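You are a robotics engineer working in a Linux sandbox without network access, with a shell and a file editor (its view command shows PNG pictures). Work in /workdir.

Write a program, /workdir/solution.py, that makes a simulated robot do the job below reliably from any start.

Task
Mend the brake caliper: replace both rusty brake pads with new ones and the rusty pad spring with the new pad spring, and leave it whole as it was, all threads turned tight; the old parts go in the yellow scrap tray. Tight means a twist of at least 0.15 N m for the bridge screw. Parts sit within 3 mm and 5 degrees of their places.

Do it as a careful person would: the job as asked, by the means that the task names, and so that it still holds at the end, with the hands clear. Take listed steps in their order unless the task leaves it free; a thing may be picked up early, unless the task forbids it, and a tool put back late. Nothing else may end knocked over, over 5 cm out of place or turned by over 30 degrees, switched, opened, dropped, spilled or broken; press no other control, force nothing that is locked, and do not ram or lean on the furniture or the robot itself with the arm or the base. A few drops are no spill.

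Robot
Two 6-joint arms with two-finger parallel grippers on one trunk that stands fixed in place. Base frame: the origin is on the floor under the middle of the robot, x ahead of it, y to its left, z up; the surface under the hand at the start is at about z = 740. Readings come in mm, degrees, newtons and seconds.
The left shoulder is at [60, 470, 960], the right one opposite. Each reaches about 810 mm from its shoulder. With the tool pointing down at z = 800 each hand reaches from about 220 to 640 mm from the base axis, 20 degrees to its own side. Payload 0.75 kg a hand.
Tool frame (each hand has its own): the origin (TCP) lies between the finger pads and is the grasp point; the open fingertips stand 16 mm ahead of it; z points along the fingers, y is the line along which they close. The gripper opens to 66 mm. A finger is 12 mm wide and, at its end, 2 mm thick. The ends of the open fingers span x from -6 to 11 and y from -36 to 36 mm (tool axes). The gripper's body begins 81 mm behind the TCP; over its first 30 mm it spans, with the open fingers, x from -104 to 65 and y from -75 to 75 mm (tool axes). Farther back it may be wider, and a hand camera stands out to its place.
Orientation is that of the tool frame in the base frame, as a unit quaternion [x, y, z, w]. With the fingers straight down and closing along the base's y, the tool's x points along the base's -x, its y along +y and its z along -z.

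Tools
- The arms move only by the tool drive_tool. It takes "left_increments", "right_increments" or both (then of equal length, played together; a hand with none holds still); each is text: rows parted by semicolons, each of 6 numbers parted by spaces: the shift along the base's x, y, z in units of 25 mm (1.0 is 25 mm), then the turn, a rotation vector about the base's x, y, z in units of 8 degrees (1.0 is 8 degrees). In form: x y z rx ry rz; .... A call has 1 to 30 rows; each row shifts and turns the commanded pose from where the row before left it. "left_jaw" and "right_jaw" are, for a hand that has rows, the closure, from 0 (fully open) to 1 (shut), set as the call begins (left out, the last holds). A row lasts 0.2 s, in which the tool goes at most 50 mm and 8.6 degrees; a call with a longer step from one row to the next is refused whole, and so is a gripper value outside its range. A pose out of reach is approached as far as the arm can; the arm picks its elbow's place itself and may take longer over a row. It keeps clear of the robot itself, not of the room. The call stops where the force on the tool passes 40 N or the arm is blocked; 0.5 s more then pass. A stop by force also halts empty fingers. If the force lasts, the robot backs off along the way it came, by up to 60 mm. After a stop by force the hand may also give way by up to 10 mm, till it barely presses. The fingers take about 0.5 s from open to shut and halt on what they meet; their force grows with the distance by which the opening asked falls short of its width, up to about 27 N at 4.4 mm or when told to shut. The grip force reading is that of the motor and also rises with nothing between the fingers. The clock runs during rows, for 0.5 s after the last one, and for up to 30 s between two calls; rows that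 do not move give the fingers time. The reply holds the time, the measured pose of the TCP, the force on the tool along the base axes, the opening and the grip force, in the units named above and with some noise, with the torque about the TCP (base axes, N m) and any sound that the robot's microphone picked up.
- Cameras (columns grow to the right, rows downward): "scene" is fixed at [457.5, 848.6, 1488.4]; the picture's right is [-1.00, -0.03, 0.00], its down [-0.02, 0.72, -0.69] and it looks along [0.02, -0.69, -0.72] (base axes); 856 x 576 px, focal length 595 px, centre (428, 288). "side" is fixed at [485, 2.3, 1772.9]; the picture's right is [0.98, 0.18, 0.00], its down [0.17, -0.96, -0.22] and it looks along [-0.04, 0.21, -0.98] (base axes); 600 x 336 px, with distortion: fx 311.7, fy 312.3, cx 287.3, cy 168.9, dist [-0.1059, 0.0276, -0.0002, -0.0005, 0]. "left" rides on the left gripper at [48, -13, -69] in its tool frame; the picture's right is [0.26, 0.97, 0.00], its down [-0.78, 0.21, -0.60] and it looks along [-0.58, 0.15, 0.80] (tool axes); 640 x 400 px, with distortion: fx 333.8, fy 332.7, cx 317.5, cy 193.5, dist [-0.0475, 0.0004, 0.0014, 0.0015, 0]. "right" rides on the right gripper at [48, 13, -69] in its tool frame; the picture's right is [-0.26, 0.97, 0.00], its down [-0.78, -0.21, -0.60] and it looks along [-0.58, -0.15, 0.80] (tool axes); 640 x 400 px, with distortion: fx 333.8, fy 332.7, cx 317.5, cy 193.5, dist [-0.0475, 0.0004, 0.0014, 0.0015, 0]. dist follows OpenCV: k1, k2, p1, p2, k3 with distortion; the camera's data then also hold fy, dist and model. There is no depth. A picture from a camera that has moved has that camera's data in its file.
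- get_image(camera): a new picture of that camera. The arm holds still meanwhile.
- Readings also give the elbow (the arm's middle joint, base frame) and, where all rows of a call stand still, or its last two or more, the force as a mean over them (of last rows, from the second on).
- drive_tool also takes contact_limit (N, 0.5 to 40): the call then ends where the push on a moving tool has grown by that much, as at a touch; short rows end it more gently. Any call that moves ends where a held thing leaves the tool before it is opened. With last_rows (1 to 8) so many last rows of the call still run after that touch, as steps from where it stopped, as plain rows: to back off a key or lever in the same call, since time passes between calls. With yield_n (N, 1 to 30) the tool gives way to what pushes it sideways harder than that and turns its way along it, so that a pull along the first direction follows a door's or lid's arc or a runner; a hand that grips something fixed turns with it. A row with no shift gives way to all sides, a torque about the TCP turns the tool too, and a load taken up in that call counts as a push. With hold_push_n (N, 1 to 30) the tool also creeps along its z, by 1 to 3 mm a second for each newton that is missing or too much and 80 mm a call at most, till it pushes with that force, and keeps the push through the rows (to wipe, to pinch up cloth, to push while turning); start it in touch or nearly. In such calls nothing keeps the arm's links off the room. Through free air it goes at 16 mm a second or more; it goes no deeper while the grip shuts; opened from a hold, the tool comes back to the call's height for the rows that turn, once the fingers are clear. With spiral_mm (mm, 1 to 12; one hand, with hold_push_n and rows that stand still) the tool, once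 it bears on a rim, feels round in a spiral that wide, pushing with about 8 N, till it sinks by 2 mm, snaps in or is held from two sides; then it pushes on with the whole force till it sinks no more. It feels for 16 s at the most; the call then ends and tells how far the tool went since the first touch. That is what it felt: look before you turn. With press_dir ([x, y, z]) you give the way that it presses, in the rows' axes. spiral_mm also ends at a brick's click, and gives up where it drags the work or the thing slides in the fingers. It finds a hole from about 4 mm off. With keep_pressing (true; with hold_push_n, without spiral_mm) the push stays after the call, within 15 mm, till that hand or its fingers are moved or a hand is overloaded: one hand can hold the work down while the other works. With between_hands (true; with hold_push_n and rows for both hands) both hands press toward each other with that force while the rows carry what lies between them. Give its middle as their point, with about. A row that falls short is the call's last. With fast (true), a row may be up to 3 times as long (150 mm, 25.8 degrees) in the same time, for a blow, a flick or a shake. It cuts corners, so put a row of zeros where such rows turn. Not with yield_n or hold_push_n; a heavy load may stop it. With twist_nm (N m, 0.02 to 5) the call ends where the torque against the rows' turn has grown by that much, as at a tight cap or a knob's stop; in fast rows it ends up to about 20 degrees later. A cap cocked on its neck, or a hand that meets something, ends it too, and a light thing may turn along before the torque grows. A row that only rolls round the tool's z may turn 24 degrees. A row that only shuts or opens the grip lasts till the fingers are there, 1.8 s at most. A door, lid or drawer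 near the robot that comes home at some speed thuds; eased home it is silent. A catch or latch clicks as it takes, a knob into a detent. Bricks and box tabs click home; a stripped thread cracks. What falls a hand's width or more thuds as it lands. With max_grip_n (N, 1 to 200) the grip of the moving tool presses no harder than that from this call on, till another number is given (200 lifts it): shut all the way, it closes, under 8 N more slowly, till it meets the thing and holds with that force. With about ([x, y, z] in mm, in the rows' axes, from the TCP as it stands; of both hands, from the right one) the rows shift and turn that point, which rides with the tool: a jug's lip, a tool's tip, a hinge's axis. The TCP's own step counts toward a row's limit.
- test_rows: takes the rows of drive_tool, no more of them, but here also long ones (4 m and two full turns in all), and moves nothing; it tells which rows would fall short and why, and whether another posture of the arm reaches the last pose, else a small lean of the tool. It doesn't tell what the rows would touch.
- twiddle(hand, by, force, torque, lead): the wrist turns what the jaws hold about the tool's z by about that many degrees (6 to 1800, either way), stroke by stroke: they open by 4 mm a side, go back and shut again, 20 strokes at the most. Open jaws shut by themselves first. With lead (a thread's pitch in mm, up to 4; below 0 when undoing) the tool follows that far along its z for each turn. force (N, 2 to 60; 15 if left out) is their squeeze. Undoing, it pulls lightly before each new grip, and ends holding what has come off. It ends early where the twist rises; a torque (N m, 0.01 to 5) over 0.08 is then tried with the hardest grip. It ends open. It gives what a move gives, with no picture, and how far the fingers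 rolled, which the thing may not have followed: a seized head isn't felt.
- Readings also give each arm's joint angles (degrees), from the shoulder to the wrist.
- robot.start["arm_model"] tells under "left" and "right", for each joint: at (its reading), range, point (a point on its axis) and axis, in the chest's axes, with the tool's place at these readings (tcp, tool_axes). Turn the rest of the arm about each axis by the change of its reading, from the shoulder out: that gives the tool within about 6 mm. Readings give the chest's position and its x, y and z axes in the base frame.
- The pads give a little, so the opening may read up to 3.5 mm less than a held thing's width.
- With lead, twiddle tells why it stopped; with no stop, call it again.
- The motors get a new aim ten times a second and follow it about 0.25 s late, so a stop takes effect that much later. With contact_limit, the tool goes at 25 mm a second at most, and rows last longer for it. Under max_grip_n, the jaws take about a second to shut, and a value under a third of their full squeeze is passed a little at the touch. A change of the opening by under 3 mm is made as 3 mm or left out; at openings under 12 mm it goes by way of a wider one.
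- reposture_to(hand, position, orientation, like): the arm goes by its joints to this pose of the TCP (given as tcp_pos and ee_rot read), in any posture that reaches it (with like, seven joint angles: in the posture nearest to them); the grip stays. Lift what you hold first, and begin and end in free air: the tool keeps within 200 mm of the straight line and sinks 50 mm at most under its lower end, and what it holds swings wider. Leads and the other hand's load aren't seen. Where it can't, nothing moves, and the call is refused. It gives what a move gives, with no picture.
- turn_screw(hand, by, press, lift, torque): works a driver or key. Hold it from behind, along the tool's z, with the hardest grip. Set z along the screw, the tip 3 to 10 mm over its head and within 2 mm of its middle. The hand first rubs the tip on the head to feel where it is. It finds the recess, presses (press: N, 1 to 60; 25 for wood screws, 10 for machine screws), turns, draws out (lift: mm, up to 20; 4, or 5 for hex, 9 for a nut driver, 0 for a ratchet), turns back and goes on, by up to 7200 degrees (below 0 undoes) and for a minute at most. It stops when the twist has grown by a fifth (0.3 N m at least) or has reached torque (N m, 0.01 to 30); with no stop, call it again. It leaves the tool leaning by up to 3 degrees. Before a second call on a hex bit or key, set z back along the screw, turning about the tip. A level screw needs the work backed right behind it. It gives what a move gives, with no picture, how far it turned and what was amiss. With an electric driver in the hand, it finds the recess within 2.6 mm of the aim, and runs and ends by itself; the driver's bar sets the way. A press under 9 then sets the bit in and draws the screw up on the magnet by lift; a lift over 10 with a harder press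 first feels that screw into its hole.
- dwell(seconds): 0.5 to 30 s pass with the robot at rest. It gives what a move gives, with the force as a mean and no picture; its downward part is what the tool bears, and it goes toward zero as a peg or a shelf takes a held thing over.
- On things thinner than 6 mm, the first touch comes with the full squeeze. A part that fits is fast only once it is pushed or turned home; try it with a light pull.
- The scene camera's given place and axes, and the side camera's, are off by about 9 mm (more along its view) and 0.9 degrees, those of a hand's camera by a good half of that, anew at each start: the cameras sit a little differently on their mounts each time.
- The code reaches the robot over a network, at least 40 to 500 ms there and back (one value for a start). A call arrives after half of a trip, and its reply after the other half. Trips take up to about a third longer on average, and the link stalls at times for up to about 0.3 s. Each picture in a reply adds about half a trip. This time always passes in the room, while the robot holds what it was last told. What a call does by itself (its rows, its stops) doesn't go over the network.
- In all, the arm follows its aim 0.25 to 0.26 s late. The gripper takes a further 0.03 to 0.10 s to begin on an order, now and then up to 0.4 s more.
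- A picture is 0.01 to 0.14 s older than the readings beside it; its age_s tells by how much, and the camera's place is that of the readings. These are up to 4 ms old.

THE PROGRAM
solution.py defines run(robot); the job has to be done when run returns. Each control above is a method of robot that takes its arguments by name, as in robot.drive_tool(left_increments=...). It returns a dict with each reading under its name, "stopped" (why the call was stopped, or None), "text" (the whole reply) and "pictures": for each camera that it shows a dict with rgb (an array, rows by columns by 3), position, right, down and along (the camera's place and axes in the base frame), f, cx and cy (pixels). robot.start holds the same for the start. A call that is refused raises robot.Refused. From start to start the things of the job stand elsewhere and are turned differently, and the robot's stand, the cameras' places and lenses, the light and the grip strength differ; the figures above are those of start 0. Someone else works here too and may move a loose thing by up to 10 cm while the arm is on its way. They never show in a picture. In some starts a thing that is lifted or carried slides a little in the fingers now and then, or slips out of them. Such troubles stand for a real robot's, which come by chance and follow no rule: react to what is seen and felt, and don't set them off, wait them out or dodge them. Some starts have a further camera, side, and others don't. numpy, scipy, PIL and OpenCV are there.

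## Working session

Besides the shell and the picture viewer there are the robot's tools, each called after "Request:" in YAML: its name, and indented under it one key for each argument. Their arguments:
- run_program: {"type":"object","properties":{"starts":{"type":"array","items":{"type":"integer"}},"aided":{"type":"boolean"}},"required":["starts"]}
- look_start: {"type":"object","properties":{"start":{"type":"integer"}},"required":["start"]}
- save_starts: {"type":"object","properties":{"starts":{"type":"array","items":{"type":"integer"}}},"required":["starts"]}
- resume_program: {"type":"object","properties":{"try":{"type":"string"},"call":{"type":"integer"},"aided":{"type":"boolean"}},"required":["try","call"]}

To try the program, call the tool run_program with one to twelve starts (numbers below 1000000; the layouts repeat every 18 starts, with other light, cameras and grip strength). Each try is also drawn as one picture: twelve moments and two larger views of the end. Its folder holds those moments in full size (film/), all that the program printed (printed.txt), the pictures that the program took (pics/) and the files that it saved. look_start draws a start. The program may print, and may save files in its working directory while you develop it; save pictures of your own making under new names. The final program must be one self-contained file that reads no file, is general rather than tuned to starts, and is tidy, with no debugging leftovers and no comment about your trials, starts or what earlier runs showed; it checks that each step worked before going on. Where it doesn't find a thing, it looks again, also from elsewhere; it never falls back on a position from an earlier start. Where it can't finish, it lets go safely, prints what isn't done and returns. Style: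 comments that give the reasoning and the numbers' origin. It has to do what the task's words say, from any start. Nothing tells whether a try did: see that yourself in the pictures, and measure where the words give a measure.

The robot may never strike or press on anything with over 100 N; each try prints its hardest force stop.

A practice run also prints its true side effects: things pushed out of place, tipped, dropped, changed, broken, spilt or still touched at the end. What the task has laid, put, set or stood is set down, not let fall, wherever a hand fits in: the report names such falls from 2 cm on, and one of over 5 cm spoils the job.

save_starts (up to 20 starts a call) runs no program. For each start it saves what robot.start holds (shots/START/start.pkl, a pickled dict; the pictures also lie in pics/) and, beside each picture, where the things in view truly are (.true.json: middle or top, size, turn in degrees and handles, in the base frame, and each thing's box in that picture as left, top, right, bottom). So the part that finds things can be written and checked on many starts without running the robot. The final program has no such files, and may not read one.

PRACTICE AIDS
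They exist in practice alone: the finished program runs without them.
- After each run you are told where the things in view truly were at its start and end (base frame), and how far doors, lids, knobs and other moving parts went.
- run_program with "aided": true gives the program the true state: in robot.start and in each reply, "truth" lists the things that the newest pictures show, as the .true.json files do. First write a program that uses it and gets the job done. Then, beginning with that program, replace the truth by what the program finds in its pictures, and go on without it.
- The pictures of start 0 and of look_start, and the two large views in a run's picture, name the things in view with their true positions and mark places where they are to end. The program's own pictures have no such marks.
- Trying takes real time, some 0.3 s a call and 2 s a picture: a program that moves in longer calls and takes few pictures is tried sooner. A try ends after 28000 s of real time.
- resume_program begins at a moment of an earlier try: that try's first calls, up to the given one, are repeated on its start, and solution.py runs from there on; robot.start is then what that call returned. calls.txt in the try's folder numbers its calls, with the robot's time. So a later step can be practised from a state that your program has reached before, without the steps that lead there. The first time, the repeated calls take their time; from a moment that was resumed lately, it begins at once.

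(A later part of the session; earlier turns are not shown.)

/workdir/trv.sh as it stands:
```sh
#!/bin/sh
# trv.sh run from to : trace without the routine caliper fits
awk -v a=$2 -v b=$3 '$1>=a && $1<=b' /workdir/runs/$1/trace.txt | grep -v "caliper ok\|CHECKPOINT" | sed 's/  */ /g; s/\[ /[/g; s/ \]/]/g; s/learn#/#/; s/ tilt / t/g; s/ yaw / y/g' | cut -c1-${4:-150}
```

Request:
run_program:
  starts: [18,20,22,23,25,27,30,33,37,52]
  aided: true

```text
start 18: the program ran to its end; ended at 3355 s after 1896 calls; force stops 0; side effects: bc worn0 was dropped, not set down; picture: runs/044_start18/film.png
truly, at the start (base frame, mm): new brake pad middle [498.0, -110.0, 776.0], turned -90.0 degrees; new brake pad middle [552.0, -110.0, 776.0], turned -90.0 degrees; new pad spring middle [417.0, -27.0, 746.0], turned 41.0 degrees; pad bridge middle [475.0, 150.0, 844.0], turned -90.0 degrees; bridge screw middle [475.0, 206.0, 843.0], turned -90.0 degrees; rusty brake pad middle [456.0, 150.0, 816.0], turned -90.0 degrees; rusty brake pad middle [493.0, 150.0, 816.0], turned 90.0 degrees; rusty pad spring middle [475.0, 150.0, 836.0], turned -90.0 degrees; scrap top [485.0, 430.0, 744.0], turned -88.0 degrees; green t-handle hex key middle [320.0, -164.0, 800.0], turned -180.0 degrees; yellow scrap tray middle [485.0, 430.0, 760.0], turned -88.0 degrees; caliper leaflet middle [774.0, 314.0, 873.0], turned -104.0 degrees
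truly, at the end (base frame, mm): new brake pad middle [493.0, 150.0, 816.0], turned 90.0 degrees; new brake pad middle [456.0, 150.0, 816.0], turned -90.0 degrees; new pad spring middle [475.0, 150.0, 836.0], turned 90.0 degrees; pad bridge middle [473.0, 175.0, 844.0], turned -92.0 degrees; bridge screw middle [476.0, 229.0, 844.0], turned 13.0 degrees; bridge screw middle [471.0, 119.0, 848.0], turned 17.0 degrees; rusty brake pad middle [522.0, 456.0, 752.0], turned 138.0 degrees; rusty brake pad middle [440.0, 393.0, 777.0], turned 93.0 degrees; rusty pad spring middle [471.0, 457.0, 750.0], turned -95.0 degrees; scrap top [495.0, 431.0, 744.0], turned -89.0 degrees; green t-handle hex key middle [320.0, -164.0, 800.0], turned -180.0 degrees; yellow scrap tray middle [495.0, 431.0, 760.0], turned -89.0 degrees
425 911s   the rusty pad slipped out of the fingers; trying again
605 1299s   the rusty pad slipped out of the fingers; trying again
692 1508s   the rusty pad slipped out of the fingers; trying again
866 1904s   the rusty pad slipped out of the fingers; trying again
1038 2200s   the new spring is not where it was; trying again
1200 2427s   the first screw does not drop into its hole; trying again
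1262 2509s   the first screw does not drop into its hole; trying again
1326 2593s   the first screw does not drop into its hole; trying again
1386 2673s   the first screw does not drop into its hole; trying again
1451 2758s   the first screw does not drop into its hole; trying again
1514 2841s   the first screw does not drop into its hole; trying again
1571 2919s   the first screw does not drop into its hole; trying again
1644 3010s   the first screw does not drop into its hole; trying again
1712 3098s   the first screw does not drop into its hole; trying again
1785 3189s   the first screw does not drop into its hole; trying again
1841 3268s   the first screw does not drop into its hole; trying again
1893 3342s Stopped, since the first screw does not drop into its hole. Not done: drop the first screw into its hole; drop the second screw into its hole; tighten the first screw; tighten the second screw.
calls 1896 pics 364 sim 3355s real 1443s cpu 154s

start 20: the program ran to its end; ended at 2686 s after 1337 calls; force stops 0; side effects: none; picture: runs/044_start20/film.png
truly, at the start (base frame, mm): new brake pad middle [498.0, -210.0, 776.0], turned -90.0 degrees; new brake pad middle [552.0, -210.0, 776.0], turned -90.0 degrees; new pad spring middle [699.0, -261.0, 746.0], turned -103.0 degrees; pad bridge middle [475.0, 50.0, 844.0], turned -90.0 degrees; bridge screw middle [475.0, 106.0, 843.0], turned -90.0 degrees; bridge screw middle [475.0, -6.0, 843.0], turned -90.0 degrees; rusty brake pad middle [456.0, 50.0, 816.0], turned -90.0 degrees; rusty brake pad middle [493.0, 50.0, 816.0], turned 90.0 degrees; rusty pad spring middle [475.0, 50.0, 836.0], turned -90.0 degrees; scrap top [485.0, 330.0, 744.0], turned -88.0 degrees; green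 t-handle hex key middle [320.0, -264.0, 800.0], turned -180.0 degrees; yellow scrap tray middle [485.0, 330.0, 760.0], turned -88.0 degrees
truly, at the end (base frame, mm): new brake pad middle [493.0, 50.0, 816.0], turned 90.0 degrees; new brake pad middle [457.0, 50.0, 816.0], turned -90.0 degrees; new pad spring middle [474.0, 51.0, 836.0], turned 90.0 degrees; pad bridge middle [475.0, 50.0, 844.0], turned 90.0 degrees; bridge screw middle [475.0, 106.0, 843.0], turned -176.0 degrees; rusty brake pad middle [536.0, 296.0, 776.0], turned -87.0 degrees; rusty brake pad middle [468.0, 401.0, 776.0], turned -8.0 degrees; rusty pad spring middle [457.0, 325.0, 750.0], turned -108.0 degrees; scrap top [486.0, 330.0, 744.0], turned -88.0 degrees; green t-handle hex key middle [320.0, -264.0, 800.0], turned -180.0 degrees; yellow scrap tray middle [486.0, 330.0, 760.0], turned -88.0 degrees
1045 2141s   the first screw took up to 0.32 N m
1335 2675s   the second screw took up to 0.26 N m
1335 2675s The caliper is mended.
calls 1337 pics 159 sim 2686s real 1155s cpu 76s

start 22: the program ran to its end; ended at 2068 s after 901 calls; force stops 0; side effects: none; picture: runs/044_start22/film.png
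truly, at the start (base frame, mm): new brake pad middle [498.0, -210.0, 776.0], turned -90.0 degrees; new brake pad middle [552.0, -210.0, 776.0], turned -90.0 degrees; new pad spring middle [430.0, -100.0, 746.0], turned 155.0 degrees; pad bridge middle [475.0, 50.0, 844.0], turned -90.0 degrees; bridge screw middle [475.0, 106.0, 843.0], turned -90.0 degrees; bridge screw middle [475.0, -6.0, 843.0], turned -90.0 degrees; rusty brake pad middle [456.0, 50.0, 816.0], turned -90.0 degrees; rusty brake pad middle [494.0, 50.0, 816.0], turned 90.0 degrees; rusty pad spring middle [475.0, 50.0, 836.0], turned -90.0 degrees; scrap top [485.0, 330.0, 744.0], turned -88.0 degrees; green t-handle hex key middle [320.0, -264.0, 800.0], turned -180.0 degrees; yellow scrap tray middle [485.0, 330.0, 760.0], turned -88.0 degrees
truly, at the end (base frame, mm): new brake pad middle [498.0, -210.0, 776.0], turned -90.0 degrees; new brake pad middle [552.0, -210.0, 776.0], turned -90.0 degrees; new pad spring middle [430.0, -100.0, 746.0], turned 155.0 degrees; pad bridge middle [365.0, 148.0, 748.0], turned -90.0 degrees; bridge screw middle [365.0, 204.0, 756.0], turned 9.0 degrees; bridge screw middle [364.0, 92.0, 756.0], turned 116.0 degrees; rusty brake pad middle [439.0, 293.0, 776.0], turned -88.0 degrees; rusty brake pad middle [493.0, 51.0, 816.0], turned 90.0 degrees; rusty pad spring middle [517.0, 366.0, 750.0], turned -88.0 degrees; scrap top [485.0, 330.0, 744.0], turned -88.0 degrees; green t-handle hex key middle [320.0, -264.0, 800.0], turned -180.0 degrees; yellow scrap tray middle [485.0, 330.0, 760.0], turned -88.0 degrees
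544 1156s   the rusty pad slipped out of the fingers; trying again
622 1363s   the rusty pad is nowhere to be seen; trying again
705 1570s   the rusty pad is nowhere to be seen; trying again
781 1760s   the rusty pad is nowhere to be seen; trying again
852 1940s   the rusty pad is nowhere to be seen; trying again
899 2056s   the left arm has no free way; trying again
899 2056s   the left arm has no free way; trying again
899 2056s   the left arm has no free way; trying again
899 2056s   the left arm has no free way; trying again
899 2056s   the left arm has no free way; trying again
899 2056s   the left arm has no free way; trying again
899 2056s Stopped, since the left arm has no free way. Not done: scrap the second rusty pad; fit the first new pad; fit the second new pad; fit the new spring; put the bridge back; drop the first screw into its hole; drop the second screw into its hole; tighten the first screw; tighten the second screw.
calls 901 pics 171 sim 2068s real 897s cpu 92s

start 23: the program ran to its end; ended at 2821 s after 1426 calls; force stops 0; side effects: none; picture: runs/044_start23/film.png
truly, at the start (base frame, mm): new brake pad middle [498.0, -310.0, 776.0], turned -90.0 degrees; new brake pad middle [552.0, -310.0, 776.0], turned -90.0 degrees; new pad spring middle [435.0, -272.0, 746.0], turned 76.0 degrees; pad bridge middle [475.0, -50.0, 844.0], turned -90.0 degrees; bridge screw middle [475.0, 6.0, 843.0], turned -90.0 degrees; bridge screw middle [475.0, -106.0, 843.0], turned -90.0 degrees; rusty brake pad middle [456.0, -50.0, 816.0], turned -90.0 degrees; rusty brake pad middle [494.0, -50.0, 816.0], turned 90.0 degrees; rusty pad spring middle [475.0, -50.0, 836.0], turned -90.0 degrees; scrap top [485.0, 230.0, 744.0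], turned -88.0 degrees; green t-handle hex key middle [320.0, -364.0, 800.0], turned -180.0 degrees; yellow scrap tray middle [485.0, 230.0, 760.0], turned -88.0 degrees
truly, at the end (base frame, mm): new brake pad middle [494.0, -49.0, 816.0], turned 90.0 degrees; new brake pad middle [456.0, -50.0, 816.0], turned -90.0 degrees; new pad spring middle [474.0, -49.0, 836.0], turned 90.0 degrees; pad bridge middle [475.0, -50.0, 844.0], turned -90.0 degrees; bridge screw middle [475.0, 6.0, 843.0], turned -13.0 degrees; bridge screw middle [475.0, -106.0, 843.0], turned 74.0 degrees; rusty brake pad middle [439.0, 227.0, 776.0], turned 92.0 degrees; rusty brake pad middle [503.0, 193.0, 776.0], turned 152.0 degrees; rusty pad spring middle [519.0, 264.0, 750.0], turned 72.0 degrees; scrap top [485.0, 230.0, 744.0], turned -88.0 degrees; green t-handle hex key middle [320.0, -364.0, 800.0], turned -180.0 degrees; yellow scrap tray middle [485.0, 230.0, 760.0], turned -88.0 degrees
507 1082s   the rusty pad does not come free; trying again
674 1387s   the new pad slipped out of the fingers; trying again
1231 2406s   the first screw took up to 0.27 N m
1424 2810s   the second screw took up to 0.29 N m
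1424 2810s The caliper is mended.
calls 1426 pics 170 sim 2820s real 1219s cpu 70s

start 25: the program ran to its end; ended at 2294 s after 1267 calls; force stops 0; side effects: none; picture: runs/044_start25/film.png
truly, at the start (base frame, mm): new brake pad middle [498.0, -210.0, 776.0], turned -90.0 degrees; new brake pad middle [552.0, -210.0, 776.0], turned -90.0 degrees; new pad spring middle [375.0, 91.0, 746.0], turned 59.0 degrees; pad bridge middle [475.0, 50.0, 844.0], turned -90.0 degrees; bridge screw middle [475.0, 106.0, 843.0], turned -90.0 degrees; bridge screw middle [475.0, -6.0, 843.0], turned -90.0 degrees; rusty brake pad middle [456.0, 50.0, 816.0], turned -90.0 degrees; rusty brake pad middle [494.0, 50.0, 816.0], turned 90.0 degrees; rusty pad spring middle [475.0, 50.0, 836.0], turned -90.0 degrees; scrap top [485.0, 330.0, 744.0], turned -88.0 degrees; green t-handle hex key middle [320.0, -264.0, 800.0], turned -180.0 degrees; yellow scrap tray middle [485.0, 330.0, 760.0], turned -88.0 degrees; caliper leaflet middle [729.0, -30.0, 873.0], turned -96.0 degrees
truly, at the end (base frame, mm): new brake pad middle [494.0, 49.0, 816.0], turned 90.0 degrees; new brake pad middle [457.0, 49.0, 816.0], turned -90.0 degrees; new pad spring middle [475.0, 49.0, 836.0], turned 89.0 degrees; pad bridge middle [475.0, 50.0, 844.0], turned -90.0 degrees; bridge screw middle [475.0, 106.0, 843.0], turned -4.0 degrees; bridge screw middle [475.0, -6.0, 843.0], turned -5.0 degrees; rusty brake pad middle [536.0, 298.0, 776.0], turned -87.0 degrees; rusty brake pad middle [465.0, 402.0, 776.0], turned -8.0 degrees; rusty pad spring middle [479.0, 274.0, 750.0], turned -108.0 degrees; scrap top [485.0, 330.0, 744.0], turned -88.0 degrees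; green t-handle hex key middle [320.0, -264.0, 800.0], turned -180.0 degrees; yellow scrap tray middle [485.0, 330.0, 760.0], turned -88.0 degrees
993 1829s   the first screw took up to 0.31 N m
1265 2282s   the second screw took up to 0.25 N m
1265 2282s The caliper is mended.
calls 1267 pics 149 sim 2294s real 1122s cpu 71s

start 27: the program ran to its end; ended at 2685 s after 1347 calls; force stops 0; side effects: none; picture: runs/044_start27/film.png
truly, at the start (base frame, mm): new brake pad middle [548.0, -360.0, 776.0], turned -90.0 degrees; new brake pad middle [602.0, -360.0, 776.0], turned -90.0 degrees; new pad spring middle [412.0, -190.0, 746.0], turned 88.0 degrees; pad bridge middle [525.0, -100.0, 844.0], turned -90.0 degrees; bridge screw middle [525.0, -44.0, 843.0], turned -90.0 degrees; bridge screw middle [525.0, -156.0, 843.0], turned -90.0 degrees; rusty brake pad middle [506.0, -100.0, 816.0], turned -90.0 degrees; rusty brake pad middle [544.0, -100.0, 816.0], turned 90.0 degrees; rusty pad spring middle [525.0, -100.0, 836.0], turned -90.0 degrees; scrap top [535.0, 180.0, 744.0], turned -88.0 degrees; green t-handle hex key middle [370.0, -414.0, 800.0], turned -180.0 degrees; yellow scrap tray middle [535.0, 180.0, 760.0], turned -88.0 degrees
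truly, at the end (base frame, mm): new brake pad middle [543.0, -100.0, 816.0], turned 90.0 degrees; new brake pad middle [507.0, -99.0, 816.0], turned -90.0 degrees; new pad spring middle [525.0, -100.0, 836.0], turned 90.0 degrees; pad bridge middle [525.0, -100.0, 844.0], turned -90.0 degrees; bridge screw middle [525.0, -44.0, 843.0], turned -67.0 degrees; bridge screw middle [525.0, -156.0, 843.0], turned 81.0 degrees; rusty brake pad middle [568.0, 217.0, 776.0], turned -88.0 degrees; rusty brake pad middle [507.0, 121.0, 776.0], turned 132.0 degrees; rusty pad spring middle [504.0, 213.0, 750.0], turned -108.0 degrees; scrap top [535.0, 180.0, 744.0], turned -88.0 degrees; green t-handle hex key middle [370.0, -414.0, 800.0], turned -180.0 degrees
1112 2208s   the first screw took up to 0.17 N m
1345 2674s   the second screw took up to 0.18 N m
1345 2674s The caliper is mended.
calls 1347 pics 154 sim 2685s real 1204s cpu 72s

start 30: the program ran to its end; ended at 2637 s after 1358 calls; force stops 0; side effects: none; picture: runs/044_start30/film.png
truly, at the start (base frame, mm): new brake pad middle [498.0, -310.0, 776.0], turned -90.0 degrees; new brake pad middle [552.0, -310.0, 776.0], turned -90.0 degrees; new pad spring middle [389.0, -192.0, 746.0], turned 111.0 degrees; pad bridge middle [475.0, -50.0, 844.0], turned -90.0 degrees; bridge screw middle [475.0, 6.0, 843.0], turned -90.0 degrees; bridge screw middle [475.0, -106.0, 843.0], turned -90.0 degrees; rusty brake pad middle [456.0, -50.0, 816.0], turned -90.0 degrees; rusty brake pad middle [494.0, -50.0, 816.0], turned 90.0 degrees; rusty pad spring middle [475.0, -50.0, 836.0], turned -90.0 degrees; scrap top [485.0, 230.0, 744.0], turned -88.0 degrees; yellow scrap tray middle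 [485.0, 230.0, 760.0], turned -88.0 degrees; green t-handle hex key middle [320.0, -364.0, 800.0], turned -180.0 degrees
truly, at the end (base frame, mm): new brake pad middle [494.0, -49.0, 816.0], turned 90.0 degrees; new brake pad middle [457.0, -49.0, 816.0], turned -90.0 degrees; new pad spring middle [476.0, -50.0, 836.0], turned 90.0 degrees; pad bridge middle [475.0, -50.0, 844.0], turned -90.0 degrees; bridge screw middle [475.0, 6.0, 843.0], turned -171.0 degrees; bridge screw middle [475.0, -106.0, 843.0], turned 104.0 degrees; rusty brake pad middle [439.0, 227.0, 776.0], turned 92.0 degrees; rusty brake pad middle [504.0, 192.0, 776.0], turned 152.0 degrees; rusty pad spring middle [517.0, 265.0, 750.0], turned 72.0 degrees; scrap top [485.0, 230.0, 744.0], turned -88.0 degrees; green t-handle hex key middle [320.0, -364.0, 800.0], turned -180.0 degrees; yellow scrap tray middle [485.0, 230.0, 760.0], turned -88.0 degrees
515 1088s   the rusty pad does not come free; trying again
1176 2254s   the first screw took up to 0.20 N m
1356 2627s   the second screw took up to 0.21 N m
1356 2627s The caliper is mended.
calls 1358 pics 162 sim 2637s real 1208s cpu 75s

start 33: the program ran to its end; ended at 2979 s after 1435 calls; force stops 0; side effects: none; picture: runs/044_start33/film.png
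truly, at the start (base frame, mm): new brake pad middle [548.0, -160.0, 776.0], turned -90.0 degrees; new brake pad middle [602.0, -160.0, 776.0], turned -90.0 degrees; new pad spring middle [456.0, -286.0, 746.0], turned 57.0 degrees; pad bridge middle [525.0, 100.0, 844.0], turned -90.0 degrees; bridge screw middle [525.0, 156.0, 843.0], turned -90.0 degrees; bridge screw middle [525.0, 44.0, 843.0], turned -90.0 degrees; rusty brake pad middle [506.0, 100.0, 816.0], turned -90.0 degrees; rusty brake pad middle [543.0, 100.0, 816.0], turned 90.0 degrees; rusty pad spring middle [525.0, 100.0, 836.0], turned -90.0 degrees; scrap top [535.0, 380.0, 744.0], turned -88.0 degrees; green t-handle hex key middle [370.0, -214.0, 800.0], turned -180.0 degrees; yellow scrap tray middle [535.0, 380.0, 760.0], turned -88.0 degrees
truly, at the end (base frame, mm): new brake pad middle [507.0, 100.0, 816.0], turned -90.0 degrees; new brake pad middle [543.0, 100.0, 816.0], turned 90.0 degrees; new pad spring middle [525.0, 100.0, 837.0], turned -90.0 degrees; pad bridge middle [525.0, 100.0, 844.0], turned 90.0 degrees; bridge screw middle [525.0, 44.0, 843.0], turned -100.0 degrees; bridge screw middle [525.0, 156.0, 843.0], turned -63.0 degrees; rusty brake pad middle [586.0, 416.0, 776.0], turned 92.0 degrees; rusty brake pad middle [503.0, 433.0, 776.0], turned 52.0 degrees; rusty pad spring middle [504.0, 342.0, 750.0], turned -108.0 degrees; scrap top [535.0, 380.0, 744.0], turned -88.0 degrees; green t-handle hex key middle [370.0, -214.0, 800.0], turned -180.0 degrees; yellow scrap tray middle [535.0, 380.0, 760.0], turned -88.0 degrees
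1074 2303s   the first screw took up to 0.28 N m
1433 2969s   the second screw took up to 0.19 N m
1433 2969s The caliper is mended.
calls 1435 pics 166 sim 2979s real 1305s cpu 68s

start 37: the program ran to its end; ended at 2250 s after 1166 calls; force stops 0; side effects: none; picture: runs/044_start37/film.png
truly, at the start (base frame, mm): new brake pad middle [498.0, -410.0, 776.0], turned -90.0 degrees; new brake pad middle [552.0, -410.0, 776.0], turned -90.0 degrees; new pad spring middle [593.0, -133.0, 746.0], turned -68.0 degrees; pad bridge middle [475.0, -150.0, 844.0], turned -90.0 degrees; bridge screw middle [475.0, -94.0, 843.0], turned -90.0 degrees; bridge screw middle [475.0, -206.0, 843.0], turned -90.0 degrees; rusty brake pad middle [457.0, -150.0, 816.0], turned -90.0 degrees; rusty brake pad middle [494.0, -150.0, 816.0], turned 90.0 degrees; rusty pad spring middle [475.0, -150.0, 836.0], turned -90.0 degrees; scrap top [485.0, 130.0, 744.0], turned -88.0 degrees; green t-handle hex key middle [320.0, -464.0, 800.0], turned -180.0 degrees; yellow scrap tray middle [485.0, 130.0, 760.0], turned -88.0 degrees
truly, at the end (base frame, mm): new brake pad middle [457.0, -149.0, 816.0], turned -90.0 degrees; new brake pad middle [494.0, -149.0, 816.0], turned 90.0 degrees; new pad spring middle [476.0, -148.0, 836.0], turned 90.0 degrees; pad bridge middle [475.0, -149.0, 844.0], turned -90.0 degrees; bridge screw middle [475.0, -94.0, 843.0], turned 1.0 degrees; bridge screw middle [475.0, -206.0, 843.0], turned 96.0 degrees; rusty brake pad middle [533.0, 169.0, 776.0], turned -87.0 degrees; rusty brake pad middle [455.0, 74.0, 776.0], turned 132.0 degrees; rusty pad spring middle [454.0, 163.0, 750.0], turned -108.0 degrees;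 scrap top [485.0, 130.0, 744.0], turned -88.0 degrees; green t-handle hex key middle [320.0, -464.0, 800.0], turned -180.0 degrees
983 1888s   the first screw took up to 0.26 N m
1164 2242s   the second screw took up to 0.27 N m
1164 2242s The caliper is mended.
calls 1166 pics 161 sim 2250s real 1046s cpu 80s

start 52: the program ran to its end; ended at 2904 s after 1352 calls; force stops 0; side effects: none; picture: runs/044_start52/film.png
truly, at the start (base frame, mm): new brake pad middle [498.0, -310.0, 776.0], turned -90.0 degrees; new brake pad middle [552.0, -310.0, 776.0], turned -90.0 degrees; new pad spring middle [605.0, -332.0, 746.0], turned -88.0 degrees; pad bridge middle [475.0, -50.0, 844.0], turned -90.0 degrees; bridge screw middle [475.0, 6.0, 843.0], turned -90.0 degrees; bridge screw middle [475.0, -106.0, 843.0], turned -90.0 degrees; rusty brake pad middle [456.0, -50.0, 816.0], turned -90.0 degrees; rusty brake pad middle [494.0, -50.0, 816.0], turned 90.0 degrees; rusty pad spring middle [475.0, -50.0, 836.0], turned -90.0 degrees; scrap top [485.0, 230.0, 744.0], turned -88.0 degrees; yellow scrap tray middle [485.0, 230.0, 760.0], turned -88.0 degrees; green t-handle hex key middle [320.0, -364.0, 800.0], turned -180.0 degrees
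truly, at the end (base frame, mm): new brake pad middle [493.0, -49.0, 816.0], turned 90.0 degrees; new brake pad middle [457.0, -49.0, 816.0], turned -90.0 degrees; new pad spring middle [475.0, -51.0, 836.0], turned -90.0 degrees; pad bridge middle [475.0, -50.0, 844.0], turned 90.0 degrees; bridge screw middle [475.0, -106.0, 843.0], turned -21.0 degrees; bridge screw middle [475.0, 6.0, 843.0], turned 179.0 degrees; rusty brake pad middle [470.0, 191.0, 776.0], turned -128.0 degrees; rusty brake pad middle [536.0, 231.0, 776.0], turned 92.0 degrees; rusty pad spring middle [456.0, 265.0, 750.0], turned 72.0 degrees; scrap top [485.0, 230.0, 744.0], turned -88.0 degrees; green t-handle hex key middle [320.0, -364.0, 800.0], turned -180.0 degrees; yellow scrap tray middle [485.0, 230.0, 760.0], turned -88.0 degrees
1071 2331s   the first screw took up to 0.22 N m
1350 2893s   the second screw took up to 0.25 N m
1350 2893s The caliper is mended.
calls 1352 pics 165 sim 2904s real 1238s cpu 73s
```

```bash
cd /workdir; grep -h sorted runs/044_*/trace.txt | grep key | awk '{printf "%s ", $NF}'; echo; awk '$1>=1085 && $1<=1150' runs/044_start18/trace.txt | sed 's/  */ /g; s/\[ /[/g; s/ \]/]/g; s/learn#/#/; s/ tilt / t/g; s/ yaw / y/g' | cut -c1-170
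```

```text
0 0 1 -1 0 0 -0 0 1 0 
1085 2279 lower 0.9 [2.8 2.1 -0.9 0.4 -0.2 0.2]
1086 2282 lower 0.2 [1.6 2.9 -0.2 0.1 -0.1 -0.]
1087 2283 settle True 1 [-0.5 0.3 -1.3 0.2 -0. -0.]
1088 2284 lower 0.8 [0.3 -0. -0.8 0.5 0.2 -0.2]
1088 2284 release at [-0.3 0. 97.2] y0 t1 ERR [1.7 -1. -26.8] y0 t15 lead [-0.1 1.3 0.1 0.4 0.2 -0.1]
1094 2290 #216 p236 l caliper ok 182/0.98 d 0.6/0.1 
1094 2290 #217 p236 l new spring ok 141/0.96 d 0.8/0.7 at [0.2 -0.2 97.] y-0 t1 ERR [0.2 -0.2 1.] y-0 t0
1096 2294 #218 p237 l new spring ok 132/0.99 d 0.3/0.3 at [0.2 -0.2 97.] y0 t0 ERR [0.2 -0.2 1.] y0 t0
1096 2294 ## put the bridge back
1096 2294 CHECKPOINT 10
1098 2298 #219 p238 l bridge ok 100/0.65 d 3.6/1.6 at [-127.2 -3.8 9.] y-162 t0 ERR [4.8 -16.8 1.] y0 t0
1098 2298 pick bridge left w 25.2 x0.0 lean 0 [-50. 46. 89. 3. 44. 19.] at [-127.2 -3.8 9.] y-162 t0 ERR [4.8 -16.8 1.] y0 t0
1102 2304 #220 p239 l bridge ok 47/0.82 d 0.6/0.1 at [-127.5 -3.9 9.1] y-162 t0 ERR [4.5 -16.9 1.1] y0 t0
1104 2306 #221 p240 l bridge ok 54/0.70 d 0.2/0.1 at [-127.6 -4. 9.1] y-162 t0 ERR [4.4 -17. 1.1] y0 t0
1106 2308 settle True 1 [0.5 1. -0.4 0.5 0.1 0.5]
1107 2308 #222 p241 l bridge ok 58/0.64 d 0.1/0.1 at [-127.6 -4. 9.] y-162 t0 ERR [4.4 -17. 1.] y0 t0
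1110 2312 settle False 2 [-1. 0.6 -0.9 0.3 0.3 -0.1]
1111 2313 shut 25.2 force 33
1113 2316 settle True 0 [-2.3 2.7 -0.8 0.4 0.4 -0.]
1114 2316 #223 p242 l bridge ok 73/0.78 d 2.3/0.6 at [-123.6 -5.5 37.6] y-162 t1 ERR [5.4 -15.5 -1.4] y-0 t1
1117 2326 #224 p243 l caliper ok 103/0.93 d 0.1/0.0 
1117 2326 #225 p243 l bridge ok 67/0.72 d 0.6/0.2 at [2.8 1.7 181.1] y-180 t1 ERR [0.8 -18.3 0.1] y-1 t1
1120 2329 #226 p244 l caliper ok 136/0.99 d 0.4/0.0 
1120 2329 #227 p244 l bridge ok 73/0.77 d 0.3/0.1 at [-0.2 -0.6 134.] y-180 t0 ERR [0.8 -18.6 -0.] y0 t0
1125 2334 settle True 4 [-0.3 -0.3 1.3 -0.3 -0.3 -0.]
1126 2336 lower 0.1 [0.2 -0.4 -0.1 -0.1 -0. 0.]
1126 2336 release at [-0.8 0.6 104.1] y-180 t0 ERR [0.2 -17.4 -29.9] y0 t0 lead [-0.1 1. 0.6 -0.1 -0.6 -0.]
1130 2341 ## drop the first screw into its hole
1130 2341 CHECKPOINT 11
1133 2345 #228 p245 l caliper ok 285/0.85 d 0.5/0.1 
1136 2350 #229 p246 l caliper ok 209/0.88 d 0.9/0.0 
1136 2350 spinner left 0 -160 160
1138 2352 settle True 0 [-1.2 0.5 -0.9 0.2 0.2 -0.2]
1143 2359 settle True 3 [-0.8 1. -0.6 -0.3 -0.1 0.2]
1144 2360 shut 0.0 force 25
1146 2362 #230 p247 l caliper ok 202/0.73 d 0.4/0.0 
1146 2362 #231 p247 l first screw NO 0/0.00 d 0.0/0.0 at [-0. -56. 111.2] y-180 t0 ERR [-5. -18. 2.2] y-89 t17
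```

```bash
cd /workdir && ./trv.sh 044_start22 520 640 190; ./trv.sh 044_start22 850 901 150
```

```text
 523 1120 ## scrap the second rusty pad
 525 1125 #88 p68 l scrap tray ok 139/0.99 d 1.3/0.2 at [11.1 281.5 21.6] y2 t0 ERR [1.1 1.5 1.6] y-0 t0
 525 1125 pick rusty pad left w 4.5 x0.0 lean 25 [-37. 60. 46. -21. 63. -123.] at [18.5 0. 76.] y180 t0 ERR [0.5 0. 0.] y0 t0
 530 1137 #90 p69 l rusty pad ok 81/0.91 d 0.0/0.0 at [18.5 0. 76.] y-180 t0 ERR [0.5 0. 0.] y0 t0
 533 1140 #92 p70 l rusty pad ok 89/0.89 d 0.1/0.0 at [18.5 0. 76.] y-180 t0 ERR [0.5 0. 0.] y0 t0
 538 1147 settle True 4 [-0.6 -0.6 0.3 0.2 -0.2 0.2]
 539 1147 #94 p71 l rusty pad ok 79/0.87 d 0.1/0.0 at [18.5 0. 76.] y-180 t0 ERR [0.5 0. 0.] y0 t0
 541 1150 settle True 1 [0.4 1.2 0.3 0.2 0.2 0.2]
 542 1152 shut 4.5 force 33
 543 1155 REPLY drive_tool stopped in row 7 (left hand): the held thing left the tool; the commanded pose is now the measured one | stopped in row 7 (left hand): the held thing left the tool
 544 1156 ## the rusty pad slipped out of the fingers; trying again
 544 1156 whereabouts rusty pad [500.9 51. 836.7]
 557 1188 wit#0 [480.3 52.9 824.1] up [0.7 -0. -0.7]
 560 1199 #95 p75 l rusty pad NO 37/0.44 d 0.0/0.0 at [-1.7 2.2 84.6] y179 t132 ERR [-19.7 1.2 8.6] y-1 t0
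 562 1204 #96 p76 l rusty pad NO 7/0.17 d 0.0/0.0 at [-1.7 2.2 84.6] y179 t132 ERR [-19.7 1.2 8.6] y-1 t0
 565 1211 whereabouts rusty pad [782. 40. 750.]
 565 1211 wit#1
 565 1211 whereabouts rusty pad [818. 100. 750.]
 565 1211 wit#2
 567 1218 whereabouts rusty pad [730. 252. 750.]
 580 1249 wit#3 [689.1 242.1 776.2] up [-0.5 -0.3 0.8]
 582 1257 #97 p82 l rusty pad NO 41/0.23 d 0.0/0.0 at [207.6 190.8 36.6] y160 t35 ERR [243.6 -52.2 0.6] y-22 t0
 584 1262 #98 p83 l rusty pad NO 29/0.47 d 0.0/0.0 at [207.6 190.8 36.6] y160 t35 ERR [243.6 -52.2 0.6] y-22 t0
 588 1274 whereabouts rusty pad [710. 212. 750.]
 602 1306 wit#4
 602 1306 located False None False 
 602 1306 find rusty pad
 617 1353 #99 p92 l rusty pad NO 10/0.11 d 0.0/0.0 at [319.4 -33.5 31.8] y-17 t0 ERR [301.4 -34.5 -44.2] y-17 t0
 622 1363 found False False False
 622 1363 ## the rusty pad is nowhere to be seen; trying again
 622 1363 whereabouts rusty pad [500.9 51. 836.7]
 634 1390 wit#5 [480.4 52.2 823.2] up [0.7 0. -0.7]
 637 1400 #100 p98 l rusty pad NO 38/0.44 d 0.0/0.0 at [-1.5 1.4 83.6] y-177 t133 ERR [-19.5 0.4 7.6] y3 t0
 639 1404 #101 p99 l rusty pad NO 30/0.43 d 0.0/0.0 at [-1.5 1.4 83.6] y-177 t133 ERR [-19.5 0.4 7.6] y3 t0
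 852 1940 #112 p159 r rusty pad NO 28/0.26 d 0.0/0.0 at [313.1 -143.8 31.6] y89 t0 ERR [295.1 -144.8 -44.4] y89 t0
 852 1940 found False False False
 852 1940 ## the rusty pad is nowhere to be seen; trying again
 852 1940 whereabouts rusty pad [500.9 51. 836.7]
 866 1969 wit#20 [487. 51. 831.8] up [0.8 -0.4 0.4]
 869 1979 #113 p163 r rusty pad NO 30/0.37 d 0.0/0.0 at [5. 0.2 92.2] y-130 t69 ERR [-13. -0.8 16.2] y50 t0
 872 1984 #114 p164 r rusty pad NO 18/0.42 d 0.0/0.0 at [5. 0.2 92.2] y-130 t69 ERR [-13. -0.8 16.2] y50 t0
 874 1990 whereabouts rusty pad [846. -24. 750.]
 874 1990 wit#21
 874 1990 whereabouts rusty pad [846. -108. 750.]
 874 1990 wit#22
 876 1997 whereabouts rusty pad [718. 280. 750.]
 892 2038 wit#23 [729.5 55.1 786.4] up [0.5 -0.5 0.6]
 895 2050 #115 p170 l rusty pad NO 28/0.19 d 0.0/0.0 at [247.5 3.7 46.4] y-169 t50 ERR [229.5 2.7 -29.6] y11 t0
 898 2054 #116 p171 l rusty pad NO 22/0.14 d 0.0/0.0 at [247.5 3.7 46.4] y-169 t50 ERR [229.5 2.7 -29.6] y11 t0
 898 2054 whereabouts rusty pad [790. 140. 750.]
 899 2056 ## the left arm has no free way; trying again
 899 2056 whereabouts rusty pad [500.9 51. 836.7]
 899 2056 ## the left arm has no free way; trying again
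 899 2056 whereabouts rusty pad [500.9 51. 836.7]
 899 2056 ## the left arm has no free way; trying again
 899 2056 whereabouts rusty pad [500.9 51. 836.7]
 899 2056 ## the left arm has no free way; trying again
 899 2056 whereabouts rusty pad [500.9 51. 836.7]
 899 2056 ## the left arm has no free way; trying again
 899 2056 whereabouts rusty pad [500.9 51. 836.7]
 899 2056 ## the left arm has no free way; trying again
 899 2056 whereabouts rusty pad [500.9 51. 836.7]
 899 2056 ## Stopped, since the left arm has no free way. Not done: scrap the second rusty pad; fit the first new pad; fit the second new pad; fit the
```

```bash
cd /workdir && cat t_niche.py wv.py | head -60; grep -n "bridge" runs/044_start18/trace.txt | sed 's/  */ /g' | cut -c1-170 | sed -n 1,16p; ./trv.sh 044_start18 420 1040 150 | grep -v "settle\|shut\| #[0-9]* p" | head -90
```

```text
from wv import *
job,part,ws,w=witnesses('039_start2',0)
skin,normals,paints=part.shape.skin(1500)
def score(P):
    out=[]
    for x in ws:
        facing=(unit(x.camera[:3,3]-P[:3,3])@P[:3,:3]@normals.T).clip(0)
        g,sh=x.says(carry(P,skin),paints);plate=skin[:,0]<-2.2
        out+=[(g*facing*plate).mean(),(sh*facing*plate).mean(),(g*facing*~plate).mean(),(sh*facing*~plate).mean()]
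    return np.array(out).reshape(3,4).sum(0).round(3)
for z in (0,5,10,20): print(z,score(job.caliper.place()@raised(PAD_SEATS[1],z)),score(job.caliper.place()@raised(PAD_SEATS[0],z)))
print(score(w['found'][0]))
ims=[]
for x in ws:
    a,b,c,d=crop(x,np.array([475,50,830.]),half=55);p=x.picture
    ims.append(np.vstack([cv2.resize(np.uint8(p.rgb[b:b+d,a:a+c,::-1]),(330,330),interpolation=cv2.INTER_CUBIC),cv2.resize(np.uint8(255*np.dstack([p.paint[DARK],p.paint[DIM],p.paint[RUST]])[b:b+d,a:a+c]),(330,330))]))
cv2.imwrite('v/a.png',np.hstack(ims))
# wv.py run:wit ... : replays a search for a fallen part -> v/wv.png
from fv import *
def witnesses(run,k):
    d,job=logs(run);w=d['wit'][k];restore(job,w['st']);part=job.things[w.get('thing',0)];part.last=w['point'];job.floor=BENCH
    ws=[]
    for n,cam in zip(w['pics'],w['cams']):
        arm=job.arms[d['pics'][n]['camera']=='right'];arm.fingers.shape=finger_shape(round(arm.gap,1));tool=cam@inv(arm.camera(np.eye(4)))
        ws.append(Witness(pic(run,n),cam,[STAND,*job.scenery(),(arm.fingers.shape,tool)]))
    return job,part,ws,w
def crop(w,c,size=260,half=75):
    px=w.picture.pixels(carry(inv(w.camera),c));x,y=np.int32(np.clip(px,half,w.picture.size-half))-half;return (x,y,2*half,2*half)
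if __name__=='__main__':
    rows=[]
    for a in sys.argv[1:]:
        run,k=a.split(':');job,part,ws,w=witnesses(run,int(k));job.witnesses=lambda p:ws;t0=time.time()
        found=job.whereabouts(part,part.last);name={'new pad':'new brake pad','new spring':'new pad spring','rusty pad':'rusty brake pad','rusty spring':'rusty pad spring','bridge':'pad bridge'}[part.name]
        ts=[t for t in w['truth'] or [] if t['name']==name];t=min(ts,key=lambda t:norm(np.array(t['centre'][:2])-w['point'][:2])) if ts else None
        print(a,'%.0fs'%(time.time()-t0),'true',t and (t['centre'],t.get('tilt')),'clusters',clusters(ws,part.paint,part.last,lambda p:job.gaps(p,job.scenery()))[:3].round().tolist(),'found',[(carry(p,part.shape.middle).round().tolist(),p[2,:3].round(2).tolist()) for p in found])
        c=carry(found[0],part.shape.middle) if found else [*clusters(ws,part.paint,part.last,lambda p:job.gaps(p,job.scenery())),w['point']][0];row=[]
        for x in ws:
            cr=crop(x,c);s=220/150
            row.append(cv2.resize(overlay(x.picture,x.camera,[(part.shape,found[0] if found else pose((0,0,0)))],x.others,s,cr),(220,220)))
        if '-g' in os.environ.get('O',''):
          for x in ws:
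            a,b,c_,d=crop(x,c);g=x.gain[:,b:b+d,a:a+c_];row.append(cv2.resize(np.uint8(np.dstack([g[part.paint],g[DIM],g[part.paint]*0]).clip(0,1)*255),(220,220)))
        rows.append(np.hstack(row))
    W=max(r.shape[1] for r in rows);rows=[np.pad(r,((0,0),(0,W-r.shape[1]),(0,0))) for r in rows]
    if W<700 and len(rows)>1: rows+=[rows[0]*0]*(len(rows)%2);rows=[np.hstack(rows[i:i+2]) for i in range(0,len(rows),2)]
    cv2.imwrite('v/wv.png',np.vstack(rows))
146: 285 660 ## take off the bridge
148: 285 660 pick bridge left w 25.2 x0.0 lean 0 [-39. 51. 57. 3. 69. 48.] at [ 0. -0. 104.] yaw -180 tilt 0 ERR [ 0. -0. 0.] yaw 0 tilt 0
150: 288 666 learn#59 p52 l bridge ok 60/0.98 d 0.1/0.0 at [ -0. -0. 104.] yaw 180 tilt 0 ERR [-0. -0. -0.] yaw -0 tilt 0
152: 290 668 learn#61 p53 l bridge ok 53/0.88 d 0.1/0.0 at [ -0. -0. 104.] yaw -180 tilt 0 ERR [-0. -0. 0.] yaw 0 tilt 0
155: 294 671 learn#63 p54 l bridge ok 69/0.97 d 0.2/0.1 at [ -0. -0. 104.] yaw 180 tilt 0 ERR [-0. -0. 0.] yaw -0 tilt 0
159: 303 681 learn#64 p55 l bridge ok 93/0.89 d 0.7/0.4 at [ 1.5 -0.3 136.2] yaw -180 tilt 1 ERR [ 0.5 -0.3 0.2] yaw 0 tilt 1
161: 306 692 learn#65 p56 l bridge ok 97/0.92 d 0.9/0.2 at [-127. 2.5 34.4] yaw -160 tilt 0 ERR [ 0. 1.5 -1.6] yaw -0 tilt 1
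514:1096 2294 ## put the bridge back
516:1098 2298 learn#219 p238 l bridge ok 100/0.65 d 3.6/1.6 at [-127.2 -3.8 9. ] yaw -162 tilt 0 ERR [ 4.8 -16.8 1. ] yaw 0 tilt 0
517:1098 2298 pick bridge left w 25.2 x0.0 lean 0 [-50. 46. 89. 3. 44. 19.] at [-127.2 -3.8 9. ] yaw -162 tilt 0 ERR [ 4.8 -16.8 1. ] yaw 0 tilt 0
518:1102 2304 learn#220 p239 l bridge ok 47/0.82 d 0.6/0.1 at [-127.5 -3.9 9.1] yaw -162 tilt 0 ERR [ 4.5 -16.9 1.1] yaw 0 tilt 0
519:1104 2306 learn#221 p240 l bridge ok 54/0.70 d 0.2/0.1 at [-127.6 -4. 9.1] yaw -162 tilt 0 ERR [ 4.4 -17. 1.1] yaw 0 tilt 0
521:1107 2308 learn#222 p241 l bridge ok 58/0.64 d 0.1/0.1 at [-127.6 -4. 9. ] yaw -162 tilt 0 ERR [ 4.4 -17. 1. ] yaw 0 tilt 0
525:1114 2316 learn#223 p242 l bridge ok 73/0.78 d 2.3/0.6 at [-123.6 -5.5 37.6] yaw -162 tilt 1 ERR [ 5.4 -15.5 -1.4] yaw -0 tilt 1
527:1117 2326 learn#225 p243 l bridge ok 67/0.72 d 0.6/0.2 at [ 2.8 1.7 181.1] yaw -180 tilt 1 ERR [ 0.8 -18.3 0.1] yaw -1 tilt 1
529:1120 2329 learn#227 p244 l bridge ok 73/0.77 d 0.3/0.1 at [ -0.2 -0.6 134. ] yaw -180 tilt 0 ERR [ 0.8 -18.6 -0. ] yaw 0 tilt 0
 424 910 REPLY drive_tool stopped in row 27 (left hand): the held thing left the tool; the commanded pose is now the measured one | heard: thud, thud 
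 425 911 ## the rusty pad slipped out of the fingers; trying again
 425 911 find scrap tray
 433 932 found True [478.2 429.9 740.1] 2
 433 932 whereabouts rusty pad [430.2 88.6 958.]
 447 962 wit#0 [390.3 -53.2 745.2] up [-1. -0. 0.1]
 452 977 located True None [-1. 0. 0.1] at [-83.3 -203.2 8.2] y8 t87 ERR [-0.3 0.8 -0.8] y7 t86
 456 986 aside right rel [1. 0. 0.] tip [0.3 0. 24.] w 27.5 to [420. -225. 746.8] up [-1. 0. 0.] lean 0
 456 986 pick rusty pad right w 27.5 x1.0 lean 3 [51. 63. 54. -4. 60. 51.] at [-83.2 -203.2 8.3] y8 t87 ERR [-0.2 0.8 -0.7] y7 t86
 475 1020 aside right rel [1. 0. -0.] tip [0.4 -0.2 23.3] w 27.5 to [420. -225. 746.8] up [-1. 0. 0.] lean 1
 475 1020 set_down None [420. -225. 746.8] -40
 484 1039 release at [-52.3 -373.7 5.8] y40 t90 ERR [0.7 1.3 -30.2] y80 t90 lead [-0.1 1.8 -0.4 0.2 -0.1 0.1]
 488 1044 aside right rel [0.8 0. -0.6] tip [-0.8 0. 20.8] w 27.5 to [420. -200. 772.] up [0. 0. 1.] lean 50
 488 1044 pick rusty pad right w 27.5 x1.0 lean 40 [17. 63. 66. 32. 77. 42.] at [-52.3 -373.7 7.7] y-179 t90 ERR [0.7 1.3 -28.3] y41 t90
 505 1069 aside right rel [0.8 0. -0.7] tip [-1.5 -0.2 20.2] w 27.5 to [420. -200. 772.] up [0. 0. 1.] lean 49
 505 1069 set_down None [420. -200. 772.] 80
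 514 1097 release at [-51.6 -348.8 33.3] y80 t1 ERR [1.4 5.2 -21.7] y-0 t1 lead [-0.2 1.4 -0.2 0.2 -0.1 -0.4]
 518 1102 pick rusty pad right w 4.5 x0.0 lean 5 [38. 41. 87. -6. 48. 52.] at [-51.6 -348.8 32.9] y80 t0 ERR [1.4 5.2 -22.1] y-0 t1
 533 1129 set_down None [320. 25. 772.] 100
 540 1142 release at [-150.4 -124.5 32.8] y100 t1 ERR [4.6 1.5 -24.2] y0 t0 lead [0.1 1.9 0.2 0.2 -0.1 0.4]
 544 1148 pick rusty pad left w 4.5 x0.0 lean 0 [-61. 55. 60. 3. 63. -73.] at [-150.4 -124.5 33.1] y100 t0 ERR [4.6 1.5 -23.9] y0 t0
 567 1203 find scrap tray
 604 1298 REPLY drive_tool stopped in row 24 (left hand): the held thing left the tool; the commanded pose is now the measured one | heard: thud stopp
 605 1299 ## the rusty pad slipped out of the fingers; trying again
 605 1299 find scrap tray
 617 1330 found True [479.1 431.2 740.2] 2
 617 1330 whereabouts rusty pad [473. 81.7 958.]
 629 1354 wit#1 [574.1 -27.1 747.7] up [1. 0. 0.1] [692. 217.7 769.1] up [0.2 -0. 1.]
 638 1385 located True rack [1. 0. 0.1] at [100.9 -179.8 9.4] y79 t86 ERR [-0.1 -0.8 -0.6] y-22 t86
 643 1401 aside right rel [-0.9 -0.5 0.] tip [3.9 25.5 -9.] w 45.4 to [420. -200. 747.] up [1. 0. 0.] lean 30
 643 1401 pick rusty pad right w 45.4 x5.0 lean 29 [49. 76. 33. -27. 52. -131.] at [101. -179.8 9.4] y79 t86 ERR [-0. -0.8 -0.6] y-22 t86
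 661 1437 aside right rel [-0.9 -0.5 -0.] tip [4.2 23.2 -9.1] w 45.4 to [420. -200. 747.] up [1. 0. 0.] lean 31
 661 1437 set_down None [420. -200. 747.] 160
 672 1474 release at [-49.1 -350.4 8.5] y180 t89 ERR [1.9 4.6 -24.5] y20 t90 lead [-0.3 1.5 -0.3 -0.3 0.4 0.1]
 676 1480 aside right rel [-0.9 0. -0.5] tip [-3.8 0. 21.5] w 27.5 to [420. -175. 772.] up [0. 0. 1.] lean 60
 676 1480 pick rusty pad right w 27.5 x3.0 lean 30 [25. 66. 55. 20. 81. 38.] at [-49.1 -350.4 8.1] y12 t90 ERR [1.9 4.6 -24.9] y32 t90
 691 1507 REPLY drive_tool stopped in row 9 (right hand): the held thing left the tool; the commanded pose is now the measured one | stopped in row 9 
 692 1508 ## the rusty pad slipped out of the fingers; trying again
 692 1508 whereabouts rusty pad [422.2 -201.1 808.3]
 706 1539 wit#2 [426.5 -205.7 746.9] up [1. 0. -0.]
 711 1554 located True None [1. 0. 0.] at [-47.4 -357.6 8.2] y68 t90 ERR [-1.4 -0.6 1.2] y76 t90
 716 1567 aside right rel [-0.9 0. -0.5] tip [-3.8 0. 21.5] w 27.5 to [420. -175. 772.] up [0. 0. 1.] lean 60
 716 1567 pick rusty pad right w 27.5 x3.0 lean 30 [27. 68. 49. 15. 86. -149.] at [-47.4 -357.6 8.2] y69 t90 ERR [-1.4 -0.6 1.2] y77 t90
 738 1605 aside right rel [-0.9 -0. -0.5] tip [-4.4 -0.2 23.1] w 27.5 to [420. -175. 772.] up [0. 0. 1.] lean 60
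 738 1605 set_down None [420. -175. 772.] -40
 747 1627 release at [-51. -325.1 32.5] y-40 t1 ERR [3. 1.9 -26.5] y-1 t1 lead [0.1 1.8 -0.4 -0.4 -0.3 0.1]
 751 1633 pick rusty pad right w 4.5 x0.0 lean 0 [40. 46. 77. -1. 56. -9.] at [-51. -325.1 33.2] y-40 t0 ERR [3. 1.9 -25.8] y-1 t1
 766 1656 set_down None [320. 25. 772.] 80
 772 1672 release at [-153.1 -124.2 33.2] y80 t1 ERR [-2.1 0.8 -24.8] y-0 t0 lead [-0.3 1.5 0. 0.1 0.2 -0.1]
 776 1677 pick rusty pad left w 4.5 x0.0 lean 0 [-61. 55. 61. 3. 63. -53.] at [-153.1 -124.2 33.3] y80 t0 ERR [-2.1 0.8 -24.7] y-0 t0
 798 1731 find scrap tray
 863 1898 found True [478.5 431.2 740.1] 2
 863 1898 set_down scrap tray [16. 36. 36.] 80
 865 1904 REPLY drive_tool stopped in row 15 (left hand): the held thing left the tool; the commanded pose is now the measured one | stopped in row 15
 866 1904 ## the rusty pad slipped out of the fingers; trying again
 866 1904 whereabouts rusty pad [468.4 440. 881.4]
 879 1930 wit#3 [509.7 462.1 755.2] up [-1. 0.3 0.]
 879 1930 located True scrap tray [-1. 0.3 0.] at [40. 310.1 15.8] y-58 t88 ERR [-7. 4.1 3.8] y74 t89
 879 1930 ## fit the first new pad
 879 1930 pick new pad right w 4.5 x0.0 lean 5 [39. 61. 47. 3. 67. -52.] at [22.4 -260.1 36.8] y-0 t0 ERR [-0.6 -0.1 0.8] y-0 t0
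 897 1966 set_down None [320. 25. 772.] -80
 903 1978 release at [-152.4 -126.3 33.3] y-80 t0 ERR [2.6 0.7 -19.7] y-0 t1 lead [-0.2 1.5 -0.1 -0.2 -0.1 0.3]
 907 1983 pick new pad left w 4.5 x0.0 lean 5 [-63. 52. 65. 8. 59. -77.] at [-152.4 -126.3 33.3] y-80 t0 ERR [2.6 0.7 -19.7] y-0 t1
 936 2039 lower -0.7 [0.5 -0.3 0.7 -0.2 0. -0.]
 937 2040 lower 0.4 [4.5 5.6 -0.4 0.3 -0.3 0.2]
 938 2042 lower 0.4 [3.7 5.5 -0.4 0.4 -0. 0.2]
 939 2043 lower 1.0 [2.8 3.1 -1. 0.4 -0.1 0.]
 940 2045 lower -2.2 [4.1 0.7 2.2 -0.2 -0.5 0.1]
 941 2046 lower 1.3 [2.3 0.2 -1.3 -0.2 -0.4 0.1]
 944 2050 lower 4.3 [0.5 0.5 -4.3 0.3 0.1 0.1]
 944 2050 release at [18.2 -0.6 80.3] y180 t0 ERR [2.2 -1.6 -53.7] y-0 t9 lead [0.2 2. 1. 0.1 -1.4 0.2]
 952 2061 ## fit the second new pad
 952 2061 pick new pad right w 4.5 x0.0 lean 20 [31. 65. 43. 18. 62. 114.] at [76.4 -260.2 36.7] y-0 t0 ERR [0.4 -1.2 0.7] y-0 t0
 974 2101 set_down None [320. 50. 772.] 40
 979 2110 release at [-149.2 -98.6 35.6] y39 t1 ERR [3.8 2.4 -14.4] y-1 t0 lead [0. 1.3 0.8 0.3 -0.3 -0.5]
 983 2116 pick new pad left w 4.5 x0.0 lean 0 [-60. 50. 68. 3. 59. -11.] at [-149.2 -98.6 33.3] y39 t0 ERR [3.8 2.4 -16.7] y-1 t0
1015 2169 lower 1.6 [0.6 -0.1 -1.6 0.1 0.1 -0.2]
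1016 2171 lower 0.9 [0.8 4.2 -0.9 0.4 0.3 0.3]
1018 2173 lower -1.3 [0.9 4. 1.3 0.6 0.1 0.2]
1019 2175 lower 0.3 [-0.4 1.6 -0.3 0.5 0.2 -0.1]
1020 2176 lower 0.5 [-1. -0.6 -0.5 0.3 0. -0.3]
1021 2178 lower -0.2 [0.4 -0.4 0.2 0.4 -0. -0.4]
1024 2182 lower 2.6 [-0.1 0.7 -2.6 0.5 0.5 0.1]
1024 2182 release at [-18.3 -0.8 78.6] y-0 t1 ERR [-36.3 -0.8 2.6] y-0 t0 lead [0. 2.2 0.3 0.3 -0.7 -0.2]
1032 2192 ## fit the new spring
1032 2192 pick new spring left w 20 x0.0 lean 15 [-56. 68. 46. 5. 49. -11.] at [-57.9 -177. 7.5] y131 t0 ERR [-18.9 5. 1.5] y-4 t0
1038 2200 ## the new spring is not where it was; trying again
1038 2200 whereabouts new spring [414.4 -25.6 740.]
```

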